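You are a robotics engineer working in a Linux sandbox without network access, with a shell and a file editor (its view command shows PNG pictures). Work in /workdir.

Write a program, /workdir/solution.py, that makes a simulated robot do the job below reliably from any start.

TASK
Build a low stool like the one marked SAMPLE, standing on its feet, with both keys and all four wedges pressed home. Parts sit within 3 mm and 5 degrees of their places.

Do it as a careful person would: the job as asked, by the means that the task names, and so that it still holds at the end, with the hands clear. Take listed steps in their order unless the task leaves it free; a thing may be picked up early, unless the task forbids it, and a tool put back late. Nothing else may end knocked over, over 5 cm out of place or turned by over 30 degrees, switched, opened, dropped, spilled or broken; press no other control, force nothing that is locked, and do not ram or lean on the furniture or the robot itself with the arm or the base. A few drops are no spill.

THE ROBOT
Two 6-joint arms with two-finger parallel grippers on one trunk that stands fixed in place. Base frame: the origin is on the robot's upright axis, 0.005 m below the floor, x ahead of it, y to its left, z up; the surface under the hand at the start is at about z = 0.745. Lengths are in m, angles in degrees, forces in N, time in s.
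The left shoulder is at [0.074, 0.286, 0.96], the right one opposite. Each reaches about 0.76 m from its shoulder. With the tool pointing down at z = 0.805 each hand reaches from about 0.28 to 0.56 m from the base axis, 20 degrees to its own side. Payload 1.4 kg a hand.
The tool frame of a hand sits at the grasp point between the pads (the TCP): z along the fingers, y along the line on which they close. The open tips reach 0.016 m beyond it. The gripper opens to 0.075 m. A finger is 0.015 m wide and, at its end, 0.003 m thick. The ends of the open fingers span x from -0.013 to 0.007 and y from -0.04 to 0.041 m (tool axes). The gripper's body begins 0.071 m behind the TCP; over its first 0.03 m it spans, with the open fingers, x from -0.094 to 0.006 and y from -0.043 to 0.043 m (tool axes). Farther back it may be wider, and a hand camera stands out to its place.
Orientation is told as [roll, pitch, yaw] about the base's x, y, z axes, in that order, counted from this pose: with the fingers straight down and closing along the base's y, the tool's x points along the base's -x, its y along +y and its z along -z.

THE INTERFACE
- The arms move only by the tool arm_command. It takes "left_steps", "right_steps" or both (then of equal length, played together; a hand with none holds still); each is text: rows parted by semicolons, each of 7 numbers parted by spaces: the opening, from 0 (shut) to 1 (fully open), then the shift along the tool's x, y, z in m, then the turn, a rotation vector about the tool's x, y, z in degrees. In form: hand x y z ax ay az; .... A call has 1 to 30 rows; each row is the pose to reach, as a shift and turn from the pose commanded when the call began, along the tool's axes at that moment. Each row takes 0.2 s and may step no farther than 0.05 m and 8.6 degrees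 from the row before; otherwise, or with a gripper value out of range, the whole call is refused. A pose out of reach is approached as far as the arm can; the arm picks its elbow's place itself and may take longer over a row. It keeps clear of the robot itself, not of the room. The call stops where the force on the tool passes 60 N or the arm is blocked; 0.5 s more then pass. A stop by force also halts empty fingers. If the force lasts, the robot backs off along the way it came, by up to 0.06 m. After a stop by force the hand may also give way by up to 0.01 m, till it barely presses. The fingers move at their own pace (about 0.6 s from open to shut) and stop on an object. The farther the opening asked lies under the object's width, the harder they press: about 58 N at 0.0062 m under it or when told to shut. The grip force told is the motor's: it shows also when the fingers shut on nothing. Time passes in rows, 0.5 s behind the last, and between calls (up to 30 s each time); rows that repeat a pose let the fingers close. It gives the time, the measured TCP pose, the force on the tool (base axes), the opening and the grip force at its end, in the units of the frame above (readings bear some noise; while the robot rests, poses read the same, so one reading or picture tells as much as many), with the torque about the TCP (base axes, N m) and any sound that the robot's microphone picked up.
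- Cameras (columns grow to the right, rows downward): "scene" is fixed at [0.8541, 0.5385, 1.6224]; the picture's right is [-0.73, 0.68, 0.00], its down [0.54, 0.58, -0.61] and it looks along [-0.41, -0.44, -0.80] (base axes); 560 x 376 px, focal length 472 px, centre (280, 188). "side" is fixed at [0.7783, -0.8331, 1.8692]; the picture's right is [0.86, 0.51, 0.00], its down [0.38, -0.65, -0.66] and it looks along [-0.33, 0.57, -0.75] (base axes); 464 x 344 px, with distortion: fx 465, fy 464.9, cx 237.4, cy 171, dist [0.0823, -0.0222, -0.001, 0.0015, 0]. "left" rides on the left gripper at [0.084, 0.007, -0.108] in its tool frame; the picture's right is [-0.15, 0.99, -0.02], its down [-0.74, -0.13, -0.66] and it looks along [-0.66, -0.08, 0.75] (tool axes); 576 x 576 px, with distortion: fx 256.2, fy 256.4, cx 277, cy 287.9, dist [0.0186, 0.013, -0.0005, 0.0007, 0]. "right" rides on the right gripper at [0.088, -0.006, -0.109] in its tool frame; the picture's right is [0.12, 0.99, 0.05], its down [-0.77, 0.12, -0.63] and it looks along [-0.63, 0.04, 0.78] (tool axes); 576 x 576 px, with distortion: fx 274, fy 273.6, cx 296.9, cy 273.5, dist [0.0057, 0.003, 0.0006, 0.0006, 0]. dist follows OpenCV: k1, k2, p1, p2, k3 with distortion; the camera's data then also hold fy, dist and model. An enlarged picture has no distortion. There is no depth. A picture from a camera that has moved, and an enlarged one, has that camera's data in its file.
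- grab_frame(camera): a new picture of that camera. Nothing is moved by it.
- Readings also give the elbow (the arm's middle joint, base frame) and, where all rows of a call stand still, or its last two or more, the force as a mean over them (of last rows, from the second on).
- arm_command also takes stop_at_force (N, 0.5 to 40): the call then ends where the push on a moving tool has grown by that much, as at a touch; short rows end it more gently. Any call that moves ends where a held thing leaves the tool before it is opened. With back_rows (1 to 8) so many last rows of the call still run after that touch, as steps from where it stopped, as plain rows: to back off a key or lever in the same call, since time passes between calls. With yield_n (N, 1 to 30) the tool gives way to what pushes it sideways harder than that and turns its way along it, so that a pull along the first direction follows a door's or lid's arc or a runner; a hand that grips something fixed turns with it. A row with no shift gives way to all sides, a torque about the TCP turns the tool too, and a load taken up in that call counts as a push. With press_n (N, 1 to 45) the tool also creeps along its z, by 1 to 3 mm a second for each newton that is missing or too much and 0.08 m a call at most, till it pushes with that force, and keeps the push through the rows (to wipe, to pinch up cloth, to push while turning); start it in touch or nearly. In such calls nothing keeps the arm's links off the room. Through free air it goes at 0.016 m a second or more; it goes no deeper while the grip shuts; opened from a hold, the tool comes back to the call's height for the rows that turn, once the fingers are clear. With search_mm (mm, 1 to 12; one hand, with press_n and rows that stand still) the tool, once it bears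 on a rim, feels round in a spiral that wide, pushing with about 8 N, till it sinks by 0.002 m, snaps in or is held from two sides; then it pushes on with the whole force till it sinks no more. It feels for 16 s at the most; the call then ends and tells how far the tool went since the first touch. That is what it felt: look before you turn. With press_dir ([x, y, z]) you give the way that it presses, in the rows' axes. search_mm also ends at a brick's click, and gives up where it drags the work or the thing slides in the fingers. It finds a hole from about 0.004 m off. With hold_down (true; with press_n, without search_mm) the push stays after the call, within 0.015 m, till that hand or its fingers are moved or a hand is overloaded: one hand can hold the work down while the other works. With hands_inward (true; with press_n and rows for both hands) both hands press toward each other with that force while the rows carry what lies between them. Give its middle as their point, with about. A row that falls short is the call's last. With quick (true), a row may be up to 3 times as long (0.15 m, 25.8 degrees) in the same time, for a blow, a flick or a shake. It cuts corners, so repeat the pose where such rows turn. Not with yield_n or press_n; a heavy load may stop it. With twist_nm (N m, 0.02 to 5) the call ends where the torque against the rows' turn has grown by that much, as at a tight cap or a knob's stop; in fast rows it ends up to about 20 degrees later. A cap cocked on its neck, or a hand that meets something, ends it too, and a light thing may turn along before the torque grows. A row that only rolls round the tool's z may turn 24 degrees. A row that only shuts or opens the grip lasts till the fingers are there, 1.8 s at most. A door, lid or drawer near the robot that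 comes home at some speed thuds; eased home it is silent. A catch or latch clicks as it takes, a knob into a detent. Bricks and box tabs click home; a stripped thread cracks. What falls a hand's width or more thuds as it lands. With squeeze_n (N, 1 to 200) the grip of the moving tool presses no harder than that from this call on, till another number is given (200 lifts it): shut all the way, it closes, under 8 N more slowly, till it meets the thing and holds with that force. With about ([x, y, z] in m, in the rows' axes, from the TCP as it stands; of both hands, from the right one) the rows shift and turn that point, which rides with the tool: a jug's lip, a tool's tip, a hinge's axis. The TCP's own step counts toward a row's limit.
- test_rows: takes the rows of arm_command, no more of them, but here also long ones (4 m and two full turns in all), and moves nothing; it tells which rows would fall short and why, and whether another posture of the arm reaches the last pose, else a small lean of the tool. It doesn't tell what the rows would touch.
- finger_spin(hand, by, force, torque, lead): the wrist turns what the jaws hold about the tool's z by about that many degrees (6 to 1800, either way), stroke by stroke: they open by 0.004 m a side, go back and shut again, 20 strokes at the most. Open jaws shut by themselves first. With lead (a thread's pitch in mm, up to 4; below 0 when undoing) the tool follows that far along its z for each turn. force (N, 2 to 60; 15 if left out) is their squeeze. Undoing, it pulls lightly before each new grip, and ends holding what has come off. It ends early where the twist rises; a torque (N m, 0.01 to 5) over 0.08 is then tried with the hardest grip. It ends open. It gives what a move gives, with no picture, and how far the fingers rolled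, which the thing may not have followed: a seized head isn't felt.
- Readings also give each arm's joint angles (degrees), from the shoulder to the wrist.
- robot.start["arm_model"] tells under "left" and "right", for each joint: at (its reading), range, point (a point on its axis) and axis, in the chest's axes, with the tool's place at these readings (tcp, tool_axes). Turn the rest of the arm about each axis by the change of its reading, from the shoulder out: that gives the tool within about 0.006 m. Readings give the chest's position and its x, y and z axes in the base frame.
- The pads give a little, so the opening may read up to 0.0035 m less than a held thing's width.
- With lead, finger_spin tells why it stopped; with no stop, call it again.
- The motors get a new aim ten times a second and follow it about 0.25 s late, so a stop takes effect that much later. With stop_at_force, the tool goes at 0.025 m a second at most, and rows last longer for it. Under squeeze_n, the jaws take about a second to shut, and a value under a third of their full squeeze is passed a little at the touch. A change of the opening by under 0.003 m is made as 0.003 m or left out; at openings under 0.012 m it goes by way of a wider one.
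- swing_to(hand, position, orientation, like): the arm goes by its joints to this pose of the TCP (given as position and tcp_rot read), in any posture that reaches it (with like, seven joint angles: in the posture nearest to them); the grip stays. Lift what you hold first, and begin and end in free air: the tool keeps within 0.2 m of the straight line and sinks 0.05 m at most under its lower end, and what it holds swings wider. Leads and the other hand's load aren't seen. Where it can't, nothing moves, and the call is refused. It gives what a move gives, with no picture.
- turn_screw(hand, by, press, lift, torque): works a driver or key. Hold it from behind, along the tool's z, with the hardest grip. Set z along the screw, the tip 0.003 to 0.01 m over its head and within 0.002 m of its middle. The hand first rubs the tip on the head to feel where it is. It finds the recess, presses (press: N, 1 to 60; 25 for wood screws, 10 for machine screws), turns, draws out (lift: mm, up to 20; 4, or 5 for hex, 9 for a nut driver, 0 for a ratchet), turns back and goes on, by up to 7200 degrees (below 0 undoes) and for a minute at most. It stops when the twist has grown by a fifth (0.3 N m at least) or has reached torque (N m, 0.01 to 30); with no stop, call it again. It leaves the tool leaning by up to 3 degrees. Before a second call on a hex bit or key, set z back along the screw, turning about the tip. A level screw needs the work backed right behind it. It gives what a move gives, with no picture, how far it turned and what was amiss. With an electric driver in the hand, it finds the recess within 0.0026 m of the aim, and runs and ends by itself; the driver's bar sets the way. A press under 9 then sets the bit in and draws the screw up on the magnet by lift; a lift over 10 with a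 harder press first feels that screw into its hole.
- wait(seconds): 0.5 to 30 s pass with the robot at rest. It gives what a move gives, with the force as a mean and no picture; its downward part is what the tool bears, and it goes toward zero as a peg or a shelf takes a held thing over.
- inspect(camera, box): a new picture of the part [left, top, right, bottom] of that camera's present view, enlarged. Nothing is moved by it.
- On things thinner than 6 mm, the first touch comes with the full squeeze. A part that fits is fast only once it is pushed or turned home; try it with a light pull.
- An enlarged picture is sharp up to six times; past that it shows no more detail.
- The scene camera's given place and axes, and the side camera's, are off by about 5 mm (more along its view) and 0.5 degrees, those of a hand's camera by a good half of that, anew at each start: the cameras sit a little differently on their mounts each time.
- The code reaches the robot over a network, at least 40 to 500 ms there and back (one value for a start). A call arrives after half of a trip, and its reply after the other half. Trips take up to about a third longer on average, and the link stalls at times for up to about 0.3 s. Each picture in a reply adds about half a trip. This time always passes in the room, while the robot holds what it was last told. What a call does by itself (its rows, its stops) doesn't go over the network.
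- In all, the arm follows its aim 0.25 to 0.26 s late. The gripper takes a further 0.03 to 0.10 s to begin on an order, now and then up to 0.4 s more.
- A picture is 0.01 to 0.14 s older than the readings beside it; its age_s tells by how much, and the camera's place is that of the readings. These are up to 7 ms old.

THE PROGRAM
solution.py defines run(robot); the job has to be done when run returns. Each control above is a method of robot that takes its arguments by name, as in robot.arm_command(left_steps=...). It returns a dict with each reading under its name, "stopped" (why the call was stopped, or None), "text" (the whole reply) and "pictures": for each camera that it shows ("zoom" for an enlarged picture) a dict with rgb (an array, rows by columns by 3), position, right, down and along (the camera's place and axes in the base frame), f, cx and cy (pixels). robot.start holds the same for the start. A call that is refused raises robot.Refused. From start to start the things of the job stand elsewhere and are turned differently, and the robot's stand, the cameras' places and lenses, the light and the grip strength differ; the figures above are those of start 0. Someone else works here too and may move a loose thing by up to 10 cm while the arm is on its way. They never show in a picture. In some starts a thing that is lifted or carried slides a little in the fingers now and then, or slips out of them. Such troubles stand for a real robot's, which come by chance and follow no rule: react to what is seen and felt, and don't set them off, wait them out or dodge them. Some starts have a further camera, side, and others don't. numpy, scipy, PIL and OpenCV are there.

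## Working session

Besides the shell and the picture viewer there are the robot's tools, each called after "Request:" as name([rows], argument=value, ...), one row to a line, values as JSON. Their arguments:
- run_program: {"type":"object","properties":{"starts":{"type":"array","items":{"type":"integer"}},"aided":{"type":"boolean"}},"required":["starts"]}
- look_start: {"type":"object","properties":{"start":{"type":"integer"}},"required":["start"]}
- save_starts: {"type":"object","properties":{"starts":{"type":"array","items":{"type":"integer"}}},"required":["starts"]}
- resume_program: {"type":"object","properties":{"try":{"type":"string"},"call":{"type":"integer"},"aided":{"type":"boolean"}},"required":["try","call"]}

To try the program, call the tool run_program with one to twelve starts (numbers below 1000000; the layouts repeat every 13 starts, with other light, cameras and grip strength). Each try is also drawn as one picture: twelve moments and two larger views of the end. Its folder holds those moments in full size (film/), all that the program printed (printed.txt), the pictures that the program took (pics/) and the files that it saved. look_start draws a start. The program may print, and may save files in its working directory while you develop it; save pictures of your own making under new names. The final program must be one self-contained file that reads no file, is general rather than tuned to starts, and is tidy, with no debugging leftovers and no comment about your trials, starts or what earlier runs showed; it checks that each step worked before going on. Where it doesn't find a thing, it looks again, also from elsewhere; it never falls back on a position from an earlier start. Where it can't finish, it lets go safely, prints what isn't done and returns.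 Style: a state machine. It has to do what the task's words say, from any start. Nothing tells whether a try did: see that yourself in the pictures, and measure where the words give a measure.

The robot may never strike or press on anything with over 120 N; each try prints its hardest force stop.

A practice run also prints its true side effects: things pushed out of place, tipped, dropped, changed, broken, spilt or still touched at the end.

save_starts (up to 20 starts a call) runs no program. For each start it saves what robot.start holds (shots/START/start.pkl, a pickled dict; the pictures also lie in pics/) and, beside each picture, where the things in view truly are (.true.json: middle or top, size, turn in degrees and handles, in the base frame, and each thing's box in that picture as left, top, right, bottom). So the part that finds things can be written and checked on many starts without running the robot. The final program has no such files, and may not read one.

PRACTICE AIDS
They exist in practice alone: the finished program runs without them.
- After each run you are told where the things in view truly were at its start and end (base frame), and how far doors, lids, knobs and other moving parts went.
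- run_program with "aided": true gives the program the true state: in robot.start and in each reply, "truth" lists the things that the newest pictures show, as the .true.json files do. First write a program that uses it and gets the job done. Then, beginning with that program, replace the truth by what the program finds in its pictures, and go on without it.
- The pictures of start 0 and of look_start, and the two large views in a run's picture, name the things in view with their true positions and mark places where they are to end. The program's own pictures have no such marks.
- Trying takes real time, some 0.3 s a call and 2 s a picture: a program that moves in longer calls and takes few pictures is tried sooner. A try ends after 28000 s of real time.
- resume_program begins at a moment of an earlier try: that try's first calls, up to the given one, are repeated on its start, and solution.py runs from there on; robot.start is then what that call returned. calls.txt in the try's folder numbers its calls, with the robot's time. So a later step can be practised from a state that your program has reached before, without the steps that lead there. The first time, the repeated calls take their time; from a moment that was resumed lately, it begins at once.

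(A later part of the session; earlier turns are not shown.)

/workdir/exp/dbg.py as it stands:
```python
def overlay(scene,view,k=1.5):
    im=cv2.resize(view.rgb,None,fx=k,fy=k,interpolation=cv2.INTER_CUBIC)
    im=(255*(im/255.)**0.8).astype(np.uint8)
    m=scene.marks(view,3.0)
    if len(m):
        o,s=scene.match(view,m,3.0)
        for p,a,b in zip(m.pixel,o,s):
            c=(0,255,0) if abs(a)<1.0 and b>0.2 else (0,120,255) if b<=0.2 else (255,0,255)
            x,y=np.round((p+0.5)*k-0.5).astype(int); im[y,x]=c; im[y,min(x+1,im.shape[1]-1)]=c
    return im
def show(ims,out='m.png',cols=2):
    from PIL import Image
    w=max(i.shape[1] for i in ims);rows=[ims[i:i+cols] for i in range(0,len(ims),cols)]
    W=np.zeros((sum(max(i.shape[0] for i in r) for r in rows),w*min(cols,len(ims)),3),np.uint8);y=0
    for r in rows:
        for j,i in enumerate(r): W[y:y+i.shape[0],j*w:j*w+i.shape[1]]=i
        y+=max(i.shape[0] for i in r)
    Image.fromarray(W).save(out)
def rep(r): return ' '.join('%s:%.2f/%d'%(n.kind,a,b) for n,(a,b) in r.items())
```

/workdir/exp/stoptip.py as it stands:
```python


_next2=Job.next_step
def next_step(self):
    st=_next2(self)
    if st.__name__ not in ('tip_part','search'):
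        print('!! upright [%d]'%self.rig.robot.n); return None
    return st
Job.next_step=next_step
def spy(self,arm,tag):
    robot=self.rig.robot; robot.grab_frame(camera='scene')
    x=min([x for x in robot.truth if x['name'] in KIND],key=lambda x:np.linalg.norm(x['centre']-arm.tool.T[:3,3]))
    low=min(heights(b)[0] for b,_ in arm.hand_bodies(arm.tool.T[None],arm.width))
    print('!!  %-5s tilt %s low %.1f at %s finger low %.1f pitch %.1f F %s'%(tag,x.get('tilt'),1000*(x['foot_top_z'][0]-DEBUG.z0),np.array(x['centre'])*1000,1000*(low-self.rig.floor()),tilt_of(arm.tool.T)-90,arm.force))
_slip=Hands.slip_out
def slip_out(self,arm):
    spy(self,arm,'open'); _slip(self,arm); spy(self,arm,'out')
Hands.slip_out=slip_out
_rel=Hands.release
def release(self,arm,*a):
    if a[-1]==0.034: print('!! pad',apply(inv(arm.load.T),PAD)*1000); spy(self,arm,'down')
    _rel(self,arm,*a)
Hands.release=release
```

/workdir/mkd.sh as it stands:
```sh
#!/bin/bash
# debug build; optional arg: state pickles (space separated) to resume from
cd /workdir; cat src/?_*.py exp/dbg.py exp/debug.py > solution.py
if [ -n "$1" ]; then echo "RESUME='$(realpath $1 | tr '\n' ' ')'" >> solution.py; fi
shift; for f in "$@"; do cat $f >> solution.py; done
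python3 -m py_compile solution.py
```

Request:
resume_program(try="060_start56", call=325, aided=true)

```text
start 56: the program ran to its end; ended at 1235 s after 411 calls; force stops 0; side effects: none; picture: runs/079_start56/film.png
truly, at the start (base frame, m): stool stretcher middle [0.63, 0.028, 0.763], turned -162.0 degrees; stool end middle [0.637, -0.086, 0.816], turned -77.0 degrees; stool foot middle [0.438, 0.346, 0.754], turned 0.0 degrees; seat board middle [0.516, 0.183, 0.751], turned 0.0 degrees; tusk key middle [0.516, -0.144, 0.777], turned -77.0 degrees; stool end middle [0.654, -0.16, 0.816], turned -77.0 degrees; stool foot middle [0.404, 0.596, 0.754], turned -36.0 degrees; seat board middle [0.438, 0.502, 0.751], turned 26.0 degrees; tusk key middle [0.528, -0.199, 0.777], turned -77.0 degrees; tenon wedge middle [0.455, -0.112, 0.767], turned -77.0 degrees; tenon wedge middle [0.465, -0.156, 0.767], turned -77.0 degrees; tenon wedge middle [0.475, -0.201, 0.767], turned -77.0 degrees; tenon wedge middle [0.485, -0.245, 0.767], turned -77.0 degrees
truly, at the end (base frame, m): stool stretcher middle [0.702, 0.063, 0.754], turned -35.0 degrees; stool end middle [0.402, 0.265, 0.818], turned -79.0 degrees; stool foot middle [0.448, 0.023, 0.754], turned 87.0 degrees; seat board middle [0.551, 0.318, 0.751], turned 99.0 degrees; tusk key middle [0.516, -0.144, 0.777], turned -77.0 degrees; stool end middle [0.654, -0.16, 0.816], turned -77.0 degrees; stool foot middle [0.402, 0.265, 0.754], turned -80.0 degrees; seat board middle [0.445, 0.505, 0.751], turned 26.0 degrees; tusk key middle [0.528, -0.199, 0.777], turned -77.0 degrees; tenon wedge middle [0.455, -0.112, 0.767], turned -77.0 degrees; tenon wedge middle [0.465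, -0.156, 0.767], turned -77.0 degrees; tenon wedge middle [0.475, -0.201, 0.767], turned -77.0 degrees; tenon wedge middle [0.485, -0.245, 0.767], turned -77.0 degrees
turned 90 up [  -0. -100.    0.] low -0 [529]
!! pad [-0.8 10.8 20.7]
!!  down  tilt 12 low 5.0 at [643.  15. 771.] finger low -2.8 pitch 12.7 F [-6.8  2.3  8.9]
!!  open  tilt 90 low 0.0 at [653. -15. 754.] finger low -4.6 pitch 9.8 F [-5.2  2.6 13.8]
!!  out   tilt 90 low 0.0 at [653. -15. 754.] finger low 0.9 pitch 37.3 F [-5.7  1.   0.8]
!! [551] the stretcher isn't where it should be ['tip_part', 'move', 'watch'] []
!! lost stretcher [555]
!! found stretcher moved 19 turned 90 up [ -0. 100.   0.] low -0 [566]
!! pad [-70.4   7.3  21.1]
!!  down  tilt 14 low 5.0 at [557. 107. 771.] finger low -2.1 pitch 12.7 F [-3.5 -1.7  8.1]
!!  open  tilt 66 low 0.0 at [570. 117. 761.] finger low -3.1 pitch 9.3 F [-4.  -2.1 11. ]
!!  out   tilt 66 low 0.0 at [570. 118. 761.] finger low 2.5 pitch 44.1 F [-6.4 -2.5  1.1]
!! [588] the stretcher isn't where it should be ['tip_part', 'move', 'watch'] []
!! lost stretcher [592]
!! found stretcher moved 13 turned 66 up [-0.  91.1 41.2] low -0 [628]
!! pad [47.7  8.4 20.9]
!!  down  tilt 13 low 3.0 at [385. 634. 780.] finger low -2.5 pitch 10.0 F [-3.9 -3.5 12.8]
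!!  open  tilt 90 low 0.0 at [387. 646. 754.] finger low -4.1 pitch 7.9 F [ 0.9 -6.4 24.5]
!!  out   tilt 90 low 0.0 at [387. 647. 754.] finger low 5.4 pitch 48.0 F [ 0.1  0.2 -2.4]
!! [650] the stretcher isn't where it should be ['tip_part', 'move', 'watch'] []
!! lost stretcher [654]
!! found stretcher moved 44 turned 90 up [  -0. -100.   -0.] low -0 [664]
!! pad [ 0.4  7.2 20.7]
!!  down  tilt 167 low 3.0 at [641.  14. 771.] finger low -3.1 pitch 13.2 F [-8.4  4.2 10.3]
!!  open  tilt 90 low 0.0 at [646.  -3. 754.] finger low -4.6 pitch 10.3 F [-6.2  4.3 14.7]
!!  out   tilt 90 low 0.0 at [646.  -3. 754.] finger low 0.3 pitch 37.4 F [-4.7  1.1  1.8]
!! [686] the stretcher isn't where it should be ['tip_part', 'move', 'watch'] []
!! lost stretcher [690]
!! found stretcher moved 44 turned 90 up [  -0. -100.    0.] low -0 [701]
!! pad [22.2  9.  20.5]
!!  down  tilt 15 low 6.0 at [680.  39. 778.] finger low -0.7 pitch 10.0 F [-8.3 -1.7 10.1]
!!  open  tilt 90 low 0.0 at [702.  63. 754.] finger low -1.5 pitch 5.7 F [-5.1  1.2 10.9]
!!  out   tilt 90 low 0.0 at [702.  63. 754.] finger low -2.8 pitch 20.6 F [ 0.2 -0.  -2.3]
!! [723] the stretcher isn't where it should be ['tip_part', 'move', 'watch'] []
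!! lost stretcher [728]
Not done; not found: stretcher; not built in: stretcher, end, key, key, board, board, wedge, wedge, wedge, wedge; not in its place: foot, end.
```

```bash
cd /workdir && ./mkd.sh runs/074_start67/state_200.pkl exp/stoptip.py
```

```text
(no output)
```

Request:
resume_program(try="074_start67", call=200, aided=true)

```text
start 67: the program ran to its end; ended at 612 s after 167 calls; force stops 0; side effects: none; picture: runs/080_start67/film.png
truly, at the start (base frame, m): stool stretcher middle [0.605, 0.14, 0.758], turned -99.0 degrees; stool end middle [0.622, -0.1, 0.81], turned -83.0 degrees; stool foot middle [0.477, 0.062, 0.748], turned 9.0 degrees; seat board middle [0.53, 0.407, 0.746], turned 35.0 degrees; tusk key middle [0.495, -0.144, 0.771], turned -83.0 degrees; stool end middle [0.631, -0.173, 0.81], turned -83.0 degrees; stool foot middle [0.385, 0.656, 0.748], turned -111.0 degrees; seat board middle [0.493, 0.553, 0.746], turned 12.0 degrees; tusk key middle [0.501, -0.2, 0.771], turned -83.0 degrees; tenon wedge middle [0.439, -0.107, 0.761], turned -83.0 degrees; tenon wedge middle [0.444, -0.152, 0.761], turned -83.0 degrees; tenon wedge middle [0.45, -0.196, 0.761], turned -83.0 degrees; tenon wedge middle [0.455, -0.24, 0.761], turned -83.0 degrees
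truly, at the end (base frame, m): stool stretcher middle [0.698, 0.298, 0.748], turned -115.0 degrees; stool end middle [0.417, 0.201, 0.811], turned -80.0 degrees; stool foot middle [0.417, 0.201, 0.748], turned 100.0 degrees; seat board middle [0.53, 0.407, 0.746], turned 35.0 degrees; tusk key middle [0.495, -0.144, 0.771], turned -83.0 degrees; stool end middle [0.631, -0.173, 0.81], turned -83.0 degrees; stool foot middle [0.457, -0.026, 0.748], turned -80.0 degrees; seat board middle [0.493, 0.553, 0.746], turned 12.0 degrees; tusk key middle [0.501, -0.2, 0.771], turned -83.0 degrees; tenon wedge middle [0.439, -0.107, 0.761], turned -83.0 degrees; tenon wedge middle [0.444, -0.152, 0.761], turned -83.0 degrees; tenon wedge middle [0.45, -0.196, 0.761], turned -83.0 degrees; tenon wedge middle [0.455, -0.24, 0.761], turned -83.0 degrees
!! pad [-70.    8.3  20.7]
!!  down  tilt 12 low 1.0 at [573. 188. 764.] finger low -2.4 pitch 12.8 F [-4.5 -3.   8.6]
!!  open  tilt 90 low 0.0 at [601. 190. 748.] finger low -4.3 pitch 8.6 F [-5.3 -3.3 12.7]
!!  out   tilt 90 low 0.0 at [601. 190. 748.] finger low 2.8 pitch 48.4 F [-5.2 -5.2  1.6]
!! [229] the stretcher isn't where it should be ['tip_part', 'move', 'watch'] []
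!! lost stretcher [233]
!! found stretcher moved 57 turned 90 up [  -0. -100.   -0.] low -0 [244]
!! pad [-24.7   7.4  19.9]
!!  down  tilt 166 low 7.0 at [668. 313. 767.] finger low -2.4 pitch 12.3 F [-6.5  0.2  9.4]
!!  open  tilt 90 low 0.0 at [698. 298. 748.] finger low -3.5 pitch 7.7 F [-6.6  0.6 11.6]
!!  out   tilt 90 low 0.0 at [698. 298. 748.] finger low 2.5 pitch 35.8 F [ 1.   0.8 -2.7]
!! [267] the stretcher isn't where it should be ['tip_part', 'move', 'watch'] []
!! lost stretcher [271]
!! found stretcher moved 22 turned 90 up [  0. 100.   0.] low -0 [282]
!! [284] the stretcher can't be turned over ['tip_part'] []
!! [290] the stretcher can't be turned over ['tip_part'] []
!! [296] the stretcher can't be turned over ['tip_part'] []
!! [302] the stretcher can't be turned over ['tip_part'] []
!! [308] the stretcher can't be turned over ['tip_part'] []
!! [314] the stretcher can't be turned over ['tip_part'] []
!! [320] the stretcher can't be turned over ['tip_part'] []
!! [326] the stretcher can't be turned over ['tip_part'] []
!! [332] the stretcher can't be turned over ['tip_part'] []
!! [338] the stretcher can't be turned over ['tip_part'] []
!! [344] the stretcher can't be turned over ['tip_part'] []
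!! [350] the stretcher can't be turned over ['tip_part'] []
!! [356] the stretcher can't be turned over ['tip_part'] []
!! [362] the stretcher can't be turned over ['tip_part'] []
Not done; not built in: stretcher, end, key, key, board, board, wedge, wedge, wedge, wedge; not in its place: foot, end.
```

```bash
cd /workdir && ls && cat mkfinal.sh && wc -l src/* && diff -r src src_v9 | head -150
```

```text
D.json
__pycache__
a.pkl
a.txt
all_scene.png
b.pkl
b.txt
c.pkl
cases.txt
cp.py
e1.py
e10.py
e11.py
e12.py
e13.py
e14.py
e15.py
e16.py
e17.py
e18.py
e2.py
e3.py
e4.py
e5.py
e6.py
e7.py
e8.py
e9.py
ed.py
errs.py
exp
fin.py
final.py
fitdims.py
k0.py
kf.py
lint.py
looks.py
m.png
m2.png
mk.sh
mkd.sh
mkfinal.sh
mkx.sh
mont.py
o1.txt
o2.txt
off.py
p1.py
p10.py
p11.py
p12.py
p13.py
p14.py
p2.py
p3.py
p4.py
p5.py
p6.py
p7.py
p8.py
p9.py
patch.py
pics
replay.py
runs
shots
solution.py
src
src_v1
src_v2
src_v3
src_v4
src_v5
src_v6
src_v7
src_v8
src_v9
start0
t1.py
t10.py
t11.py
t12.py
t13.py
t14.py
t15.py
t16.py
t17.py
t18.py
t2.py
t20.py
t21.py
t22.py
t23.py
t24.py
t25.py
t26.py
t27.py
t28.py
t3.py
t30.py
t31.py
t4.py
t40.py
t41.py
t42.py
t43.py
t44.py
t5.py
t50.py
t51.py
t52.py
t53.py
t6.py
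t60.py
t61.py
t62.py
t63.py
t64.py
t65.py
t66.py
t67.py
t7.py
t70.py
t71.py
t8.py
t9.py
tr.py
which.txt
wrap.txt
#!/bin/bash
cd /workdir; cat src/?_*.py | grep -v '^\s*if DEBUG' > final.py
python3 -m py_compile final.py && python3 lint.py final.py; grep -n DEBUG final.py; wc -l final.py
[ "$1" = use ] && cp final.py solution.py
true
   115 src/a_base.py
   122 src/b_shape.py
   121 src/c_parts.py
   449 src/d_vision.py
   266 src/e_arm.py
   331 src/f_rig.py
   276 src/g_find.py
   537 src/h_plan.py
   271 src/i_skill.py
   810 src/j_job.py
  3298 total
diff -r src/i_skill.py src_v9/i_skill.py
246,254d245
<     def slip_out(self, arm):
<         """Draw the lower finger from under a part along the bench, steepening it so that the part slides off."""
<         T = arm.tool.T
<         up = T[:3, 1] * np.sign(T[2, 1])
<         tip, ahead, slope = apply(T, 0.016 * Z) - arm.width / 2 * up, unit(up * (1, 1, 0)), np.degrees(np.arccos(up[2]))
<         goals = (pose(tip - 0.03 * ahead, rot(np.cross(Z, ahead), share * (48 - slope))) @ pose(-tip) @ T
<                  for share in (1, 0.7, 0.4, 0))
<         self.rig.glide(arm, next((goal for goal in goals if arm.leeway(goal) > 0), T), step=0.008, leads=[arm.lead])
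< 
261c252
<         force, slack = (4, 0.034) if angle_between(rest, level) > 5 else (0, 0.014)
---
>         force = 4 if angle_between(rest, level) > 5 else 0
265,268c256,257
<         self.bring(arm, lifted(rig.bench.T @ blend(level, rest, 0.3), -0.002), step=0.004, forces=[-force * Z])
<         self.release(arm, rig.bench, rest, 0.01, 0.01, slack)
<         if force:
<             self.slip_out(arm)
---
>         self.bring(arm, lifted(rig.bench.T @ level, -0.002), step=0.004, forces=[-force * Z])
>         self.release(arm, rig.bench, rest, 0.01, 0.01)
diff -r src/j_job.py src_v9/j_job.py
312,314c312
<         onto_narrow_face = (part.kind, rest_of(part.kind, part.world())) in (("stretcher", 1), ("foot", 2))
<         rolls = (70, 67, 0) if onto_narrow_face else (55, 45, 0)
<         plans = (planner.handier(part, self.layout(), roll) for roll in rolls)
---
>         plans = (planner.handier(part, self.layout(), roll) for roll in (70, 67, 0))
```

```bash
cd /workdir && cat src/i_skill.py
```

```text
# ----------------------------------------------------------------------------
# Handling parts
# ----------------------------------------------------------------------------

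HOVER = 0.045


def is_amiss(report, node):
    """Whether a fit's report says that a thing doesn't show where it should."""
    share, weight = report.get(node, (1, 0))
    return (share * weight + 3) / (weight + 3) < 0.5


class Hands:
    """Taking, carrying and releasing parts, with a look before and after each."""

    def __init__(self, rig):
        self.rig, self.scene = rig, rig.scene
        self.towed = {}

    def mm(self, x, y, z):
        """A shift in the stool's millimetres."""
        return pose(np.array([x, y, z]) * self.scene.scale / 1000)

    def middle(self, node):
        return apply(node.world(), node.shape.middle * self.scene.scale)

    def lowest(self, node, T=None):
        """The height of a thing's lowest point, as it is or at a pose."""
        return heights(self.scene.solid(node, (node.world() if T is None else T)[None]))[0]

    # -- looking -------------------------------------------------------------

    def unsettle(self, node, millimetres):
        """Allow that a thing has slid in the fingers, or on what it stands on."""
        holder = next((arm for arm in self.rig.arms.values() if arm.load is node), None)
        if holder:
            self.scene.loosen(node, *millimetres * np.array([(1, 0.05, 1), (0.1, 1.4, 0.1)]), holder.tool.T)
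        else:
            self.scene.loosen(node, *millimetres * np.array([(1, 1, 0), (0, 0, 0.5)]), WORLD)

    def follow(self):
        """A foot goes where the end that stands in it goes."""
        for foot, end in self.towed.items():
            T = end.world()
            self.scene.reset(foot, self.rig.bench, flat_pose(*T[:2, 3], 0, yaw_of(T)), (1, 1, 0), (0, 0, 1))

    def shove(self, node, millimetres):
        """Allow that a thing, with all that it is built into, has been shifted well."""
        root = next(link for link in node.chain() if link.parent.parent is None)
        self.unsettle(root, millimetres)
        if root is not node:
            self.scene.loosen(node, 1.5, 1.5)

    def pictures(self, arms, point=None, span=0.15):
        """Views from some hands, and close ones round a point from all cameras that see it; anew if a hand stirs."""
        rig = self.rig
        close = [name for name, camera in rig.cameras.items() if point is not None
                 and distance(camera.world(), pose(point)) > 1.1 * span and rig.sees(name, point, span)]
        for _ in range(3):
            views = [rig.picture(arm.hand) for arm in arms]
            tools = [arm.tool.T for arm in arms]
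            views += [rig.picture(name, point, span) for name in close[::-1]][::-1]
            if all(is_near(arm.tool.T, T, 0.0002, 0.04) for arm, T in zip(arms, tools)):
                break
            if DEBUG: print('   stirred')
        return views

    def compare(self, views, subjects=(), shift=6):
        """Fit the scene to some views, in which the subjects may have shifted by some millimetres."""
        self.follow()
        report = self.rig.fit(views, subjects, lambda node: self.shove(node, shift))
        if DEBUG: DEBUG.looked(self, views, report, subjects)
        return report

    def watch(self, arms, subjects=(), point=None, span=0.15, shift=6):
        """Look with some hands, and closely round a point; the subjects must show about where expected."""
        report = self.compare(self.pictures(arms, point, span), subjects, shift)
        for node in subjects:
            if is_amiss(report, node):
                raise Setback("the %s isn't where it should be" % node.kind, node)
        return report

    def look_round(self, point, span, count=3):
        """Go to places from which the free hands see a point, the best one last, and yield the views at each."""
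        for arm, T in self.rig.vantages(point, span, count)[::-1]:
            with contextlib.suppress(NoWay):
                self.go(arm, T, FULL_OPENING)
                yield self.pictures([arm], point, span)

    def examine(self, arm, part, subjects=()):
        """Look at a part with one hand; at a small one also closely."""
        small = part.shape.radius < 0.05
        return self.watch([arm], [part, *subjects], self.middle(part) if small else None, 0.1)

    # -- moving --------------------------------------------------------------

    def rest(self, arm, turn=45, wary=()):
        """Put an empty hand up and aside, well clear of the other arm, looking toward the middle of the bench."""
        usual, wary = tool_pose((0.29, 0.34 * arm.side, 1.02), -turn * arm.side, 15), [*wary, *self.rig.partner(arm)]
        for swing in (0, 20, 40, 60):
            T = pose(arm.shoulder, rot(Z, swing * arm.side)) @ pose(-arm.shoulder) @ usual
            bodies = arm.bodies([inverse(arm.hand, T)], FULL_OPENING)
            if all(clearances(body, wary, 0.07)[0] > 0.06 for body, _ in bodies):
                break
        if not is_near(arm.tool.T, T, 0.04, 10):
            self.rig.travel(arm, T)

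    def go(self, arm, T, opening=None):
        """Take a tool through free air to a pose; the other hand first makes room, if it is empty."""
        for other in self.rig.free_arms():
            if other is not arm and arm.leeway(T) > -1:
                self.rest(other, wary=arm.solids(inverse(arm.hand, T), arm.width))
        if opening is not None:
            arm.grip = opening / FULL_OPENING
        self.rig.travel(arm, T)

    @staticmethod
    def tool_for(arm, T):
        """The tool's pose that gives its load a pose."""
        return T @ inv(arm.load.T)

    def bring(self, arm, *poses, step=0.012, forces=()):
        """Take a load straight through some poses, its origin exerting a force at each."""
        leads = [arm.yielding(force, T[:3, 3]) for force, T in zip(forces, poses)]
        self.rig.glide(arm, *[self.tool_for(arm, T) for T in poses], step=step, leads=leads)

    def carry(self, arm, T, subjects=()):
        """Take a load through free air to a pose, and see how it sits in the fingers there."""
        self.go(arm, self.tool_for(arm, T))
        self.unsettle(arm.load, 0.4)
        self.examine(arm, arm.load, subjects)

    def line_up(self, arm, goal, subjects, mouths, helpers=()):
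        """Bring a load before the mouths of its joints, as closely as looking again allows; the goal is a function."""
        mouths = np.atleast_2d(mouths)
        self.bring(arm, goal())
        self.unsettle(arm.load, 0.3)
        self.watch([arm, *helpers], [arm.load, *subjects], mouths.mean(0), 0.12 + np.ptp(mouths, axis=0).max())
        self.rig.settle(arm, self.tool_for(arm, goal()), 0.0014, mouths)
        arm.way_out = arm.tool.T

    # -- taking and releasing ------------------------------------------------

    def take(self, part, plan):
        """Come down on a part and shut the fingers on it."""
        rig, arm = self.rig, plan.arm

        def target(height):
            return lifted(part.world() @ plan.flip @ plan.grasp, height)

        if DEBUG: DEBUG.plan(part, plan)
        self.go(arm, target(HOVER), plan.opening)
        if part.parent is rig.bench:
            self.unsettle(part, 5)
        if part not in self.watch([arm], [part]):
            raise Setback("the %s is out of sight" % part.kind, part)
        rig.glide(arm, target(0.014))
        self.watch([arm], [part])
        arm.trim(0.5)
        rig.glide(arm, target(0), step=0.006)
        rig.settle(arm, target(0), 0.002, tries=3)
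        rig.set_grip(arm, 0, 5)
        if abs(arm.width + 0.0007 - plan.width) > 0.0025:
            rig.set_grip(arm, plan.opening)
            raise Setback("the fingers didn't shut squarely on the %s" % part.kind, part)
        self.attach(part, plan)

    def attach(self, part, plan):
        """The pads square and centre the part that they hold."""
        arm = plan.arm
        T = inv(arm.tool.T) @ part.world() @ plan.flip
        axis = np.abs(T[1, :3]).argmax()
        R = turned(np.cross(T[:3, axis] * np.sign(T[1, axis]), Y)) @ T[:3, :3]
        pinched = apply(inv(T), PAD)
        pinched[axis] = apply(plan.grasp, PAD)[axis]
        self.scene.reset(part, arm.tool, pose(PAD - R @ pinched, R), (1.2, 0.5, 1.2), (0.4, 2, 0.4), arm.tool.T)
        arm.load, arm.gripped, arm.source, arm.fumbles = part, plan.width, part.world(), 0
        arm.locate(arm.q)

    def fetch(self, part, plan):
        """Take a part and lift it clear; higher, if it swings down in the fingers."""
        arm = plan.arm
        self.take(part, plan)
        base = self.lowest(part)
        for _ in range(3):
            arm.way_out = lifted(arm.tool.T, HOVER)
            self.rig.glide(arm, arm.way_out)
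            arm.trim(0.7)
            self.examine(arm, part)
            if self.lowest(part) > base + HOVER / 4:
                break

    def back_out(self, arm):
        """After a setback, take a load out of the joint that it was going into, and see how it sits in the fingers."""
        arm.fumbles += 1
        if arm.way_out is not None:
            way_out, arm.way_out = arm.way_out, None
            self.rig.glide(arm, way_out, step=0.005)
        part = arm.load
        if is_amiss(self.compare(self.pictures([arm], self.middle(part), 3 * part.shape.radius), [part], 15), part):
            arm.fumbles += 1

    def release(self, arm, parent, T, millimetres, degrees, slack=0.014):
        """Open the fingers; the part is then expected at a pose against a new parent."""
        part = arm.load
        self.rig.set_grip(arm, arm.gripped + slack)
        arm.load = arm.way_out = None
        self.scene.reset(part, parent, T, millimetres, degrees)
        arm.locate(arm.q)

    def let_slip(self, arm):
        """Open the fingers; the part is expected where it was taken from, if that is below, or else on the bench."""
        T = arm.load.world()
        below = np.linalg.norm((T - arm.source)[:2, 3]) < 0.015
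        T = arm.source if below else lifted(T, self.rig.floor() - self.lowest(arm.load))
        self.release(arm, self.rig.bench, inv(self.rig.bench.T) @ T, *ASKEW)

    def shed(self, arm, T):
        """Lower a load by feel toward a pose, however it hangs in the fingers, and let go."""
        tool = self.tool_for(arm, T)
        self.go(arm, lifted(tool, 0.07))
        self.rig.sink(arm, tool[:3, 3], tool[2, 3], TOUCH)
        self.rig.relax(arm)
        self.let_slip(arm)
        self.withdraw(arm)

    def withdraw(self, arm, height=HOVER):
        """Raise an empty hand in the plane of its pads, on a slant where that gives it more room."""
        rig, T = self.rig, arm.tool.T
        obstacles, level = rig.things() + rig.partner(arm), unit(np.cross(T[:3, 1], Z))

        def goal(slant):
            return shifted(T, height * (np.cross(level, T[:3, 1]) + slant * level))

        def merit(slant):
            path = straight(arm, T, goal(slant), height / 6)
            gaps = [-1] if path is None else rig.room(arm, path, arm.width, obstacles)
            return min(gaps) + np.mean(gaps) - 0.002 * abs(slant)

        rig.glide(arm, goal(max((0, -0.4, 0.4, -0.9, 0.9), key=merit)))
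        arm.trim(0.7)

    def slip_out(self, arm):
        """Draw the lower finger from under a part along the bench, steepening it so that the part slides off."""
        T = arm.tool.T
        up = T[:3, 1] * np.sign(T[2, 1])
        tip, ahead, slope = apply(T, 0.016 * Z) - arm.width / 2 * up, unit(up * (1, 1, 0)), np.degrees(np.arccos(up[2]))
        goals = (pose(tip - 0.03 * ahead, rot(np.cross(Z, ahead), share * (48 - slope))) @ pose(-tip) @ T
                 for share in (1, 0.7, 0.4, 0))
        self.rig.glide(arm, next((goal for goal in goals if arm.leeway(goal) > 0), T), step=0.008, leads=[arm.lead])

    def move(self, part, plan):
        """Fetch a part and set it on the bench at the end of a plan's way; firmly, if it is to drop over an edge."""
        rig, arm, T = self.rig, plan.arm, plan.way[-1]
        self.fetch(part, plan)
        level = lifted(T, -self.lowest(part, T))
        rest = settled(part.kind, self.scene.scale, level)
        force, slack = (4, 0.034) if angle_between(rest, level) > 5 else (0, 0.014)
        self.carry(arm, lifted(rig.bench.T @ level, 0.04))
        self.bring(arm, lifted(rig.bench.T @ level, 0.006))
        rig.settle(arm, self.tool_for(arm, lifted(rig.bench.T @ level, 0.006)), 0.002, tries=3)
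        self.bring(arm, lifted(rig.bench.T @ blend(level, rest, 0.3), -0.002), step=0.004, forces=[-force * Z])
        self.release(arm, rig.bench, rest, 0.01, 0.01, slack)
        if force:
            self.slip_out(arm)
        self.unsettle(part, 3 + force)
        self.withdraw(arm)
        self.watch([arm], [part])
```

```bash
cd /workdir && sed -n 1,420p src/j_job.py
```

```text
# ----------------------------------------------------------------------------
# The job
# ----------------------------------------------------------------------------

# Where the left hand looks round, as x, y, z, yaw and tilt; the right one mirrors it.
TOUR = ((0.38, 0.2, 0.96, 0, 0), (0.38, 0.2, 0.96, 100, -20), (0.3, 0.2, 0.96, 40, 45), (0.3, 0.2, 0.96, -80, 45),
        (0.46, 0.2, 0.96, -120, -20))
# For keys and wedges: how far the hole's rim lies above their place, and the axis along which they fit closely.
HOLES = {"key": (33.4, Y), "wedge": (14, X)}
# How many states may pass without progress; a setback counts as several.
PATIENCE, SETBACK = 140, 5


class Job:
    """A state machine: each state is a method that returns the next one."""

    def __init__(self, robot):
        self.rig = Rig(robot)
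        self.scene = self.rig.scene
        self.finder = Finder(self.rig)
        self.hands = Hands(self.rig)
        self.parts, self.slots = self.finder.parts, make_slots()
        self.planner, self.suspect, self.lost = None, None, {}
        self.surveyed = self.sited = self.levelled = self.threaded = False
        self.closings = self.progress = self.stalled = 0

    def run(self, state):
        """Go from state to state. Whatever fails leads to recovery, and a long lack of progress to giving up."""
        while state:
            if DEBUG: DEBUG.state(self, state)
            try:
                state = state()
            except Exception as setback:
                print("Setback in %s: %s" % (state.__name__, setback))
                if DEBUG: DEBUG.setback(self, setback)
                state, self.suspect = self.recover, getattr(setback, "thing", None)
                self.stalled += SETBACK
            progress = sum(bool(slot.part) + slot.driven for slot in self.slots) + self.sited + self.threaded
            self.stalled = 0 if progress > self.progress else self.stalled + 1
            self.progress = max(progress, self.progress)
            if state and self.stalled > PATIENCE:
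                return self.give_up()

    def next_step(self):
        """Check the work so far and choose what to do."""
        if not self.surveyed:
            return self.survey
        self.rig.heard = ""
        self.take_stock()
        slots, slot, arm = self.slots, self.next_slot(), self.carrier()
        if self.finder.missing():
            return self.search
        if self.planner is None:
            return self.measure_bench
        if self.overturned() and not arm:
            return self.tip_part
        if not self.sited:
            return self.choose_site
        if arm:
            fitting = {"end": self.set_end, "stretcher": self.fit_stretcher, "board": self.lay_board,
                       "key": self.start_pin, "wedge": self.start_pin}
            usable = arm.load.kind == slot.kind and arm.fumbles < 3 and self.planner.is_passable(arm, self.way(slot))
            return fitting.get(slot.kind, self.park) if usable else self.park
        if self.strayed_feet():
            return self.reclaim_feet
        if slot in slots[FEET] or self.planner.unready(self.layout()):
            return self.clear_site
        if slots[FIRST].part and not self.threaded:
            if self.planner.holder.load is None:
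                return self.hold_first_end
            if slots[STRETCHER].part and not self.levelled:
                return self.level_stretcher
            if slots[SECOND].part:
                return self.thread_second_end
        if self.proud_pins():
            return self.drive_key if self.proud_pins()[0].kind == "key" else self.drive_wedge
        if self.threaded and self.frame_is_open():
            return self.close_frame
        return self.fetch_part if slot else self.inspect_stool

    # -- where things are and belong -----------------------------------------

    def layout(self):
        return {part: part.world() for part in self.parts}

    def next_slot(self):
        return next((slot for slot in self.slots if slot.part is None), None)

    def slot_of(self, part):
        return next((slot for slot in self.slots if slot.part is part), None)

    def carrier(self):
        """The arm that holds a part which isn't built in yet."""
        return next((arm for arm in self.rig.arms.values() if arm.load and not self.slot_of(arm.load)), None)

    def home(self, slot, host=None):
        """A slot's pose at the site or, more closely, on the part that fills another slot."""
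        scale = self.scene.scale
        return (self.planner.site if host is None else host.part.world() @ inv(host.home(scale))) @ slot.home(scale)

    def seat(self, slot):
        return self.home(slot, slot.host)

    def way(self, slot):
        return self.seat(slot) @ inv(slot.home(self.scene.scale)) @ slot.way(self.scene.scale)

    def upright(self, slot, x=0.0, height=0.0):
        """A slot's pose at the site, shifted along the stool and upward."""
        return self.home(slot) @ self.hands.mm(x, 0, height)

    @staticmethod
    def offset(part, T):
        """Where a part is against a pose, in that pose's axes."""
        return (inv(T) @ part.world())[:3, 3]

    # -- taking stock --------------------------------------------------------

    def survey(self):
        """Find all things with the fixed cameras, then let each hand look round and learn where it truly is."""
        rig, hands, finder = self.rig, self.hands, self.finder
        for arm in rig.arms.values():
            hands.rest(arm, 0)
        views = [rig.picture(name) for name in (*rig.fixed_cameras, *HANDS)]
        for view in views[:len(rig.fixed_cameras)]:
            finder.find(view)
        hands.compare(views)
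        for view in views:
            finder.find(view)
        for arm in rig.arms.values():
            for x, y, z, yaw, tilt in TOUR:
                rig.travel(arm, tool_pose((x, y * arm.side, z), yaw * arm.side, tilt))
                view = rig.picture(arm.hand)
                hands.compare([view])
                finder.find(view)
            hands.rest(arm)
        self.surveyed = True
        return self.next_step

    def take_stock(self):
        """See with the fixed cameras whether the larger things are where they were."""
        def gone(report):
            return [node for node, (share, weight) in report.items() if share < 0.3 and weight > 15]

        views = [self.rig.picture(name) for name in self.rig.fixed_cameras]
        shifted_things = gone(self.hands.compare(views))
        if shifted_things:
            standing = [node for node in shifted_things if self.rig.bench in node.chain()]
            for node in gone(self.hands.compare(views, standing, 30)):
                self.lose(node)

    def lose(self, part):
        """Mark a part as missing, unless a hand or the closed frame has it."""
        held = [arm.load for arm in self.rig.arms.values()] + list(self.hands.towed)
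        framed = [slot.part for slot in self.slots[FRAME] if self.threaded]
        if part in self.parts and part.shape and part not in held + framed:
            if DEBUG: print('!! lost',part.kind,'[%d]'%self.rig.robot.n)
            self.lost[part] = part.parent, part.world()
            self.finder.show(part, False)

    def refile(self, part, parent, last):
        """A part found again keeps its slot only if it is about where it was; one that fell into its hole fills it."""
        if not self.slot_of(part) and self.is_in_hole(part):
            slot, parent = self.next_slot(), self.planner.stool
            slot.part, last = part, pose(part.world()[:3, 3], self.seat(slot)[:3, :3])
        T = min((part.world() @ flip for flip in FLIPS), key=lambda twin: angle_between(twin, last))
        slot, stayed = self.slot_of(part), is_near(T, last, 0.012, 15)
        if DEBUG: print('!! found',part.kind,'moved %.0f turned %.0f'%(1000*distance(T,last),angle_between(T,last)),'up',T[2,:3]*100,'low %.0f'%(1000*(heights(self.scene.solid(part,T[None]))[0]-self.rig.floor())),'[%d]'%self.rig.robot.n)
        if slot and (stayed or len(self.scene.family(part)) > 1):
            part.parent, part.T = parent, inv(parent.world()) @ T
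        elif slot:
            slot.part, slot.pushes, slot.driven = None, 0, False
            self.hands.towed = {foot: end for foot, end in self.hands.towed.items() if end is not part}

    def search(self):
        """Look for a missing thing with all cameras, then from nearer: where it was, where wood shows, and anywhere."""
        rig, hands, finder = self.rig, self.hands, self.finder
        thing = next(node for node in finder.missing() if node.parent not in finder.missing())
        shape = SHAPES[thing.kind]
        for arm in rig.free_arms():
            hands.rest(arm)
        views = [rig.picture(name) for name in (*rig.fixed_cameras, *HANDS)]
        hands.compare(views)
        for view in views:
            self.spot(view)
        strays = [stray for view in views for stray in finder.stray_wood(view, thing.kind)]
        strays.sort(key=lambda stray: -stray[0])
        spots = [point for _, point in strays] + [np.r_[rig.random.uniform((0.3, -0.5), (0.7, 0.6)), rig.floor()]]
        if thing in self.lost:
            last = apply(thing.world(), shape.middle * self.scene.scale)
            spots = sorted(spots, key=lambda point: np.linalg.norm(point - last))
            spots.insert(int(np.linalg.norm(spots[0] - last) < 0.12 and not self.slot_of(thing)), last)
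        if DEBUG: print('  spots',np.array(spots)*1000)
        for _ in range(3):
            if thing.shape or not spots:
                break
            self.search_near(thing, spots[0], 0.08 + 2 * shape.radius)
            spots = [point for point in spots if np.linalg.norm(point - spots[0]) > 0.05]
        for part in [part for part in self.lost if part.shape]:
            self.refile(part, *self.lost.pop(part))
        if thing.shape is None:
            raise Setback("the %s can't be found" % thing.kind)
        return self.next_step

    def spot(self, view):
        """Look for the missing things in a view, and closely at each lost part that turns up on its own."""
        hands, sought = self.hands, [part for part in self.lost if part.shape is None]
        self.finder.find(view, self.lost)
        for part in sought:
            if part.shape and part.parent is self.rig.bench and self.scene.family(part) == [part]:
                views = hands.pictures([], hands.middle(part), 3 * part.shape.radius) or [view]
                self.finder.confirm(part, views)
                hands.compare(views)

    def search_near(self, thing, point, span):
        outlines, views = {}, []
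        for views in self.hands.look_round(point, span):
            self.hands.compare(views)
            self.spot(views[0])
            if thing.shape:
                return
            outlines.update({tuple(view.camera.world()[:3, 3].round(1)): view.frozen() for view in views})
        if thing in self.parts and views:
            self.finder.find_fallen(thing, list(outlines.values()), views, point)
            if thing.shape:
                self.hands.compare(views, [thing])

    # -- setbacks ------------------------------------------------------------

    def recover(self):
        self.levelled = False
        for arm in self.rig.arms.values():
            self.free_hand(arm)
        if self.closings:
            self.hands.unsettle(self.planner.stool, 5)
        self.lose(self.suspect)
        return self.next_step

    def free_hand(self, arm):
        """Find out what a hand still holds, and get it clear of the work."""
        rig, hands, part = self.rig, self.hands, arm.load
        rig.relax(arm)
        held = arm.width > arm.gripped - 0.004
        if part is None:
            if rig.room(arm, [arm.joints()], arm.width, rig.things())[0] < 0.015:
                hands.withdraw(arm)
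        elif part.kind in PINS and (self.slot_of(part) or (held and self.has_entered(arm))):
            self.leave_pin(arm)
        elif held:
            hands.back_out(arm)
        else:
            hands.let_slip(arm)
            self.lose(part)
            hands.withdraw(arm)

    def park(self):
        """Set a load down that can't be used as it is held."""
        arm = self.carrier()
        part = arm.load
        self.hands.shed(arm, self.planner.parking(arm))
        self.lose(part)
        return self.next_step

    def give_up(self):
        """Let go of everything safely and tell what isn't done."""
        def let_go(arm):
            if arm is self.carrier():
                self.hands.shed(arm, self.planner.parking(arm))
            elif arm.load:
                (self.leave_pin if arm.load.kind in PINS else self.leave_end)(arm)

        def retire(arm):
            if arm.load is None:
                self.hands.rest(arm)

        for step, arm in itertools.product((self.free_hand, let_go, let_go, retire), self.rig.arms.values()):
            try:
                step(arm)
            except Exception as setback:
                print("Setback in letting go: %s" % setback)
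        self.report()

    def report(self):
        def is_off(slot):
            T = self.home(slot, self.slots[STRETCHER]) if self.threaded else self.home(slot)
            return not is_near(slot.part.world(), T, 0.003, 5)

        faults = {"not found": self.finder.missing(),
                  "not built in": [slot for slot in self.slots if slot.part is None],
                  "not pressed home": self.proud_pins(),
                  "not in its place": [slot for slot in self.slots if slot.part and is_off(slot)]}
        lines = ["%s: %s" % (fault, ", ".join(thing.kind for thing in things))
                 for fault, things in faults.items() if things]
        print("Not done; %s." % "; ".join(lines) if lines else "Done: the stool is built.")

    # -- bringing parts ------------------------------------------------------

    def measure_bench(self):
        edge = self.finder.near_edge([self.rig.picture(name) for name in self.rig.fixed_cameras])
        self.planner = Planner(self.rig, self.parts, self.slots, edge)
        return self.tip_part if self.overturned() else self.choose_site

    def overturned(self):
        return [part for part in self.parts if part.parent is self.rig.bench and is_overturned(part.kind, part.world())]

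    def tip_part(self):
        """Roll a part that lies on a wrong face onto the next one, with both hands free for that."""
        planner, part = self.planner, self.overturned()[0]
        if planner.holder.load:
            self.leave_end(planner.holder)
        onto_narrow_face = (part.kind, rest_of(part.kind, part.world())) in (("stretcher", 1), ("foot", 2))
        rolls = (70, 67, 0) if onto_narrow_face else (55, 45, 0)
        plans = (planner.handier(part, self.layout(), roll) for roll in rolls)
        plan = next(filter(None, plans), None) or planner.tug(part, self.layout())
        if plan is None:
            raise Setback("the %s can't be turned over" % part.kind)
        self.hands.move(part, plan)
        return self.next_step

    def choose_site(self):
        if self.planner.choose_site() is None:
            raise Setback("there is no place to build the stool")
        self.sited = True
        return self.clear_site

    def clear_site(self):
        """Move one part off the site or one foot onto it."""
        feet = self.slots[FEET]
        move = self.planner.next_move(self.layout(), {slot.part: slot for slot in feet if slot.part})
        if move is None:
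            if not self.slots[FIRST].part:
                self.sited, feet[0].part, feet[1].part = False, None, None
            raise Setback("the site can't be cleared")
        part, slot, plan = move
        self.hands.move(part, plan)
        if slot and distance(part.world(), plan.way[-1]) < 0.008:
            slot.part = part
        return self.next_step

    def strayed_feet(self):
        """The slots whose foot has been pushed off its place before its end came."""
        bare = [end.host for end in (self.slots[FIRST], self.slots[SECOND]) if end.host.part and not end.part]
        return [slot for slot in bare if not is_near(slot.part.world(), self.home(slot), 0.015, 12)]

    def reclaim_feet(self):
        for slot in self.strayed_feet():
            slot.part = None
        return self.clear_site

    def supply(self, slot):
        return self.planner.supply(slot.kind, [part for part in self.parts if not self.slot_of(part)])

    def fetch_part(self):
        """Fetch a part that can go straight into the next slot."""
        rig, planner, slot = self.rig, self.planner, self.next_slot()
        way, arms = self.way(slot), planner.arms_for(slot.kind)
        for margin, part in itertools.product(MARGINS, self.supply(slot)):
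            plan = planner.choose(slot.kind, part.world(), way, arms, rig.things([part]), rig.busy(), margin)
            if plan:
                self.hands.fetch(part, plan)
                return self.next_step
        return self.shift_part

    def shift_part(self):
        """No part can go straight into the next slot: move one toward a place from which it can."""
        planner, slot = self.planner, self.next_slot()
        if slot is self.slots[STRETCHER] and planner.holder.load:
            self.leave_end(planner.holder)
        for part in self.supply(slot):
            plan = planner.aside(part, self.layout(), [slot]) or planner.tug(part, self.layout())
            if plan:
                self.hands.move(part, plan)
                return self.next_step if planner.delivery(part, part.world(), slot, self.layout()) else self.shift_part
        if planner.holder.load is None:
            raise Setback("no %s can be brought to its place" % slot.kind)
        self.leave_end(planner.holder)
        return self.shift_part

    # -- the frame -----------------------------------------------------------

    def set_end(self):
        """Lower an end into its foot. The builder keeps hold of the second one, if it has it by its faces."""
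        hands, slot, arm = self.hands, self.next_slot(), self.carrier()
        end, foot = arm.load, slot.host.part

        def home(height=0):
            return self.seat(slot) @ hands.mm(0, 0, height)

        hands.carry(arm, home(38), [foot])
        for _ in range(3):
            hands.line_up(arm, lambda: home(22), [foot], home()[:3, 3])
            hands.bring(arm, home(10), step=0.003)
            if self.offset(end, home())[2] < 0.0135:
                hands.bring(arm, home(1.5), step=0.005)
                hands.unsettle(foot, 1)
                hands.watch([arm], [end, foot])
                if self.offset(end, home())[2] < 0.006:
                    break
        else:
            raise Setback("the end doesn't go into its foot")
        slot.part, hands.towed[foot], arm.way_out = end, end, None
        if slot is self.slots[FIRST] or abs(end.T[1, 0]) < 0.5:
            self.leave_end(arm)
        return self.next_step

    def leave_end(self, arm):
        """Let an end down in its foot and let go of it; a stretcher in it alone is first leant on the bench."""
        hands, end = self.hands, arm.load
        foot = self.slot_of(end).host.part
        lean = 14 * (len(self.scene.family(end)) > 1 and not self.threaded)
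        hands.bring(arm, foot.world() @ hands.mm(21, 0, 0) @ pose(R=rot(Y, lean)) @ hands.mm(-21, 0, 23), step=0.003)
        hands.release(arm, foot, hands.mm(0, 0, 24), (0.3, 0.3, 0.1), (0.2, 1.2, 0.3))
        hands.towed.pop(foot, None)
        hands.unsettle(foot, 1.5)
        hands.withdraw(arm)
        hands.watch([arm], [end])

    def take_end(self, slot, shift):
        """Take a standing end by its faces, so that it can be brought to its slot shifted by some millimetres."""
```

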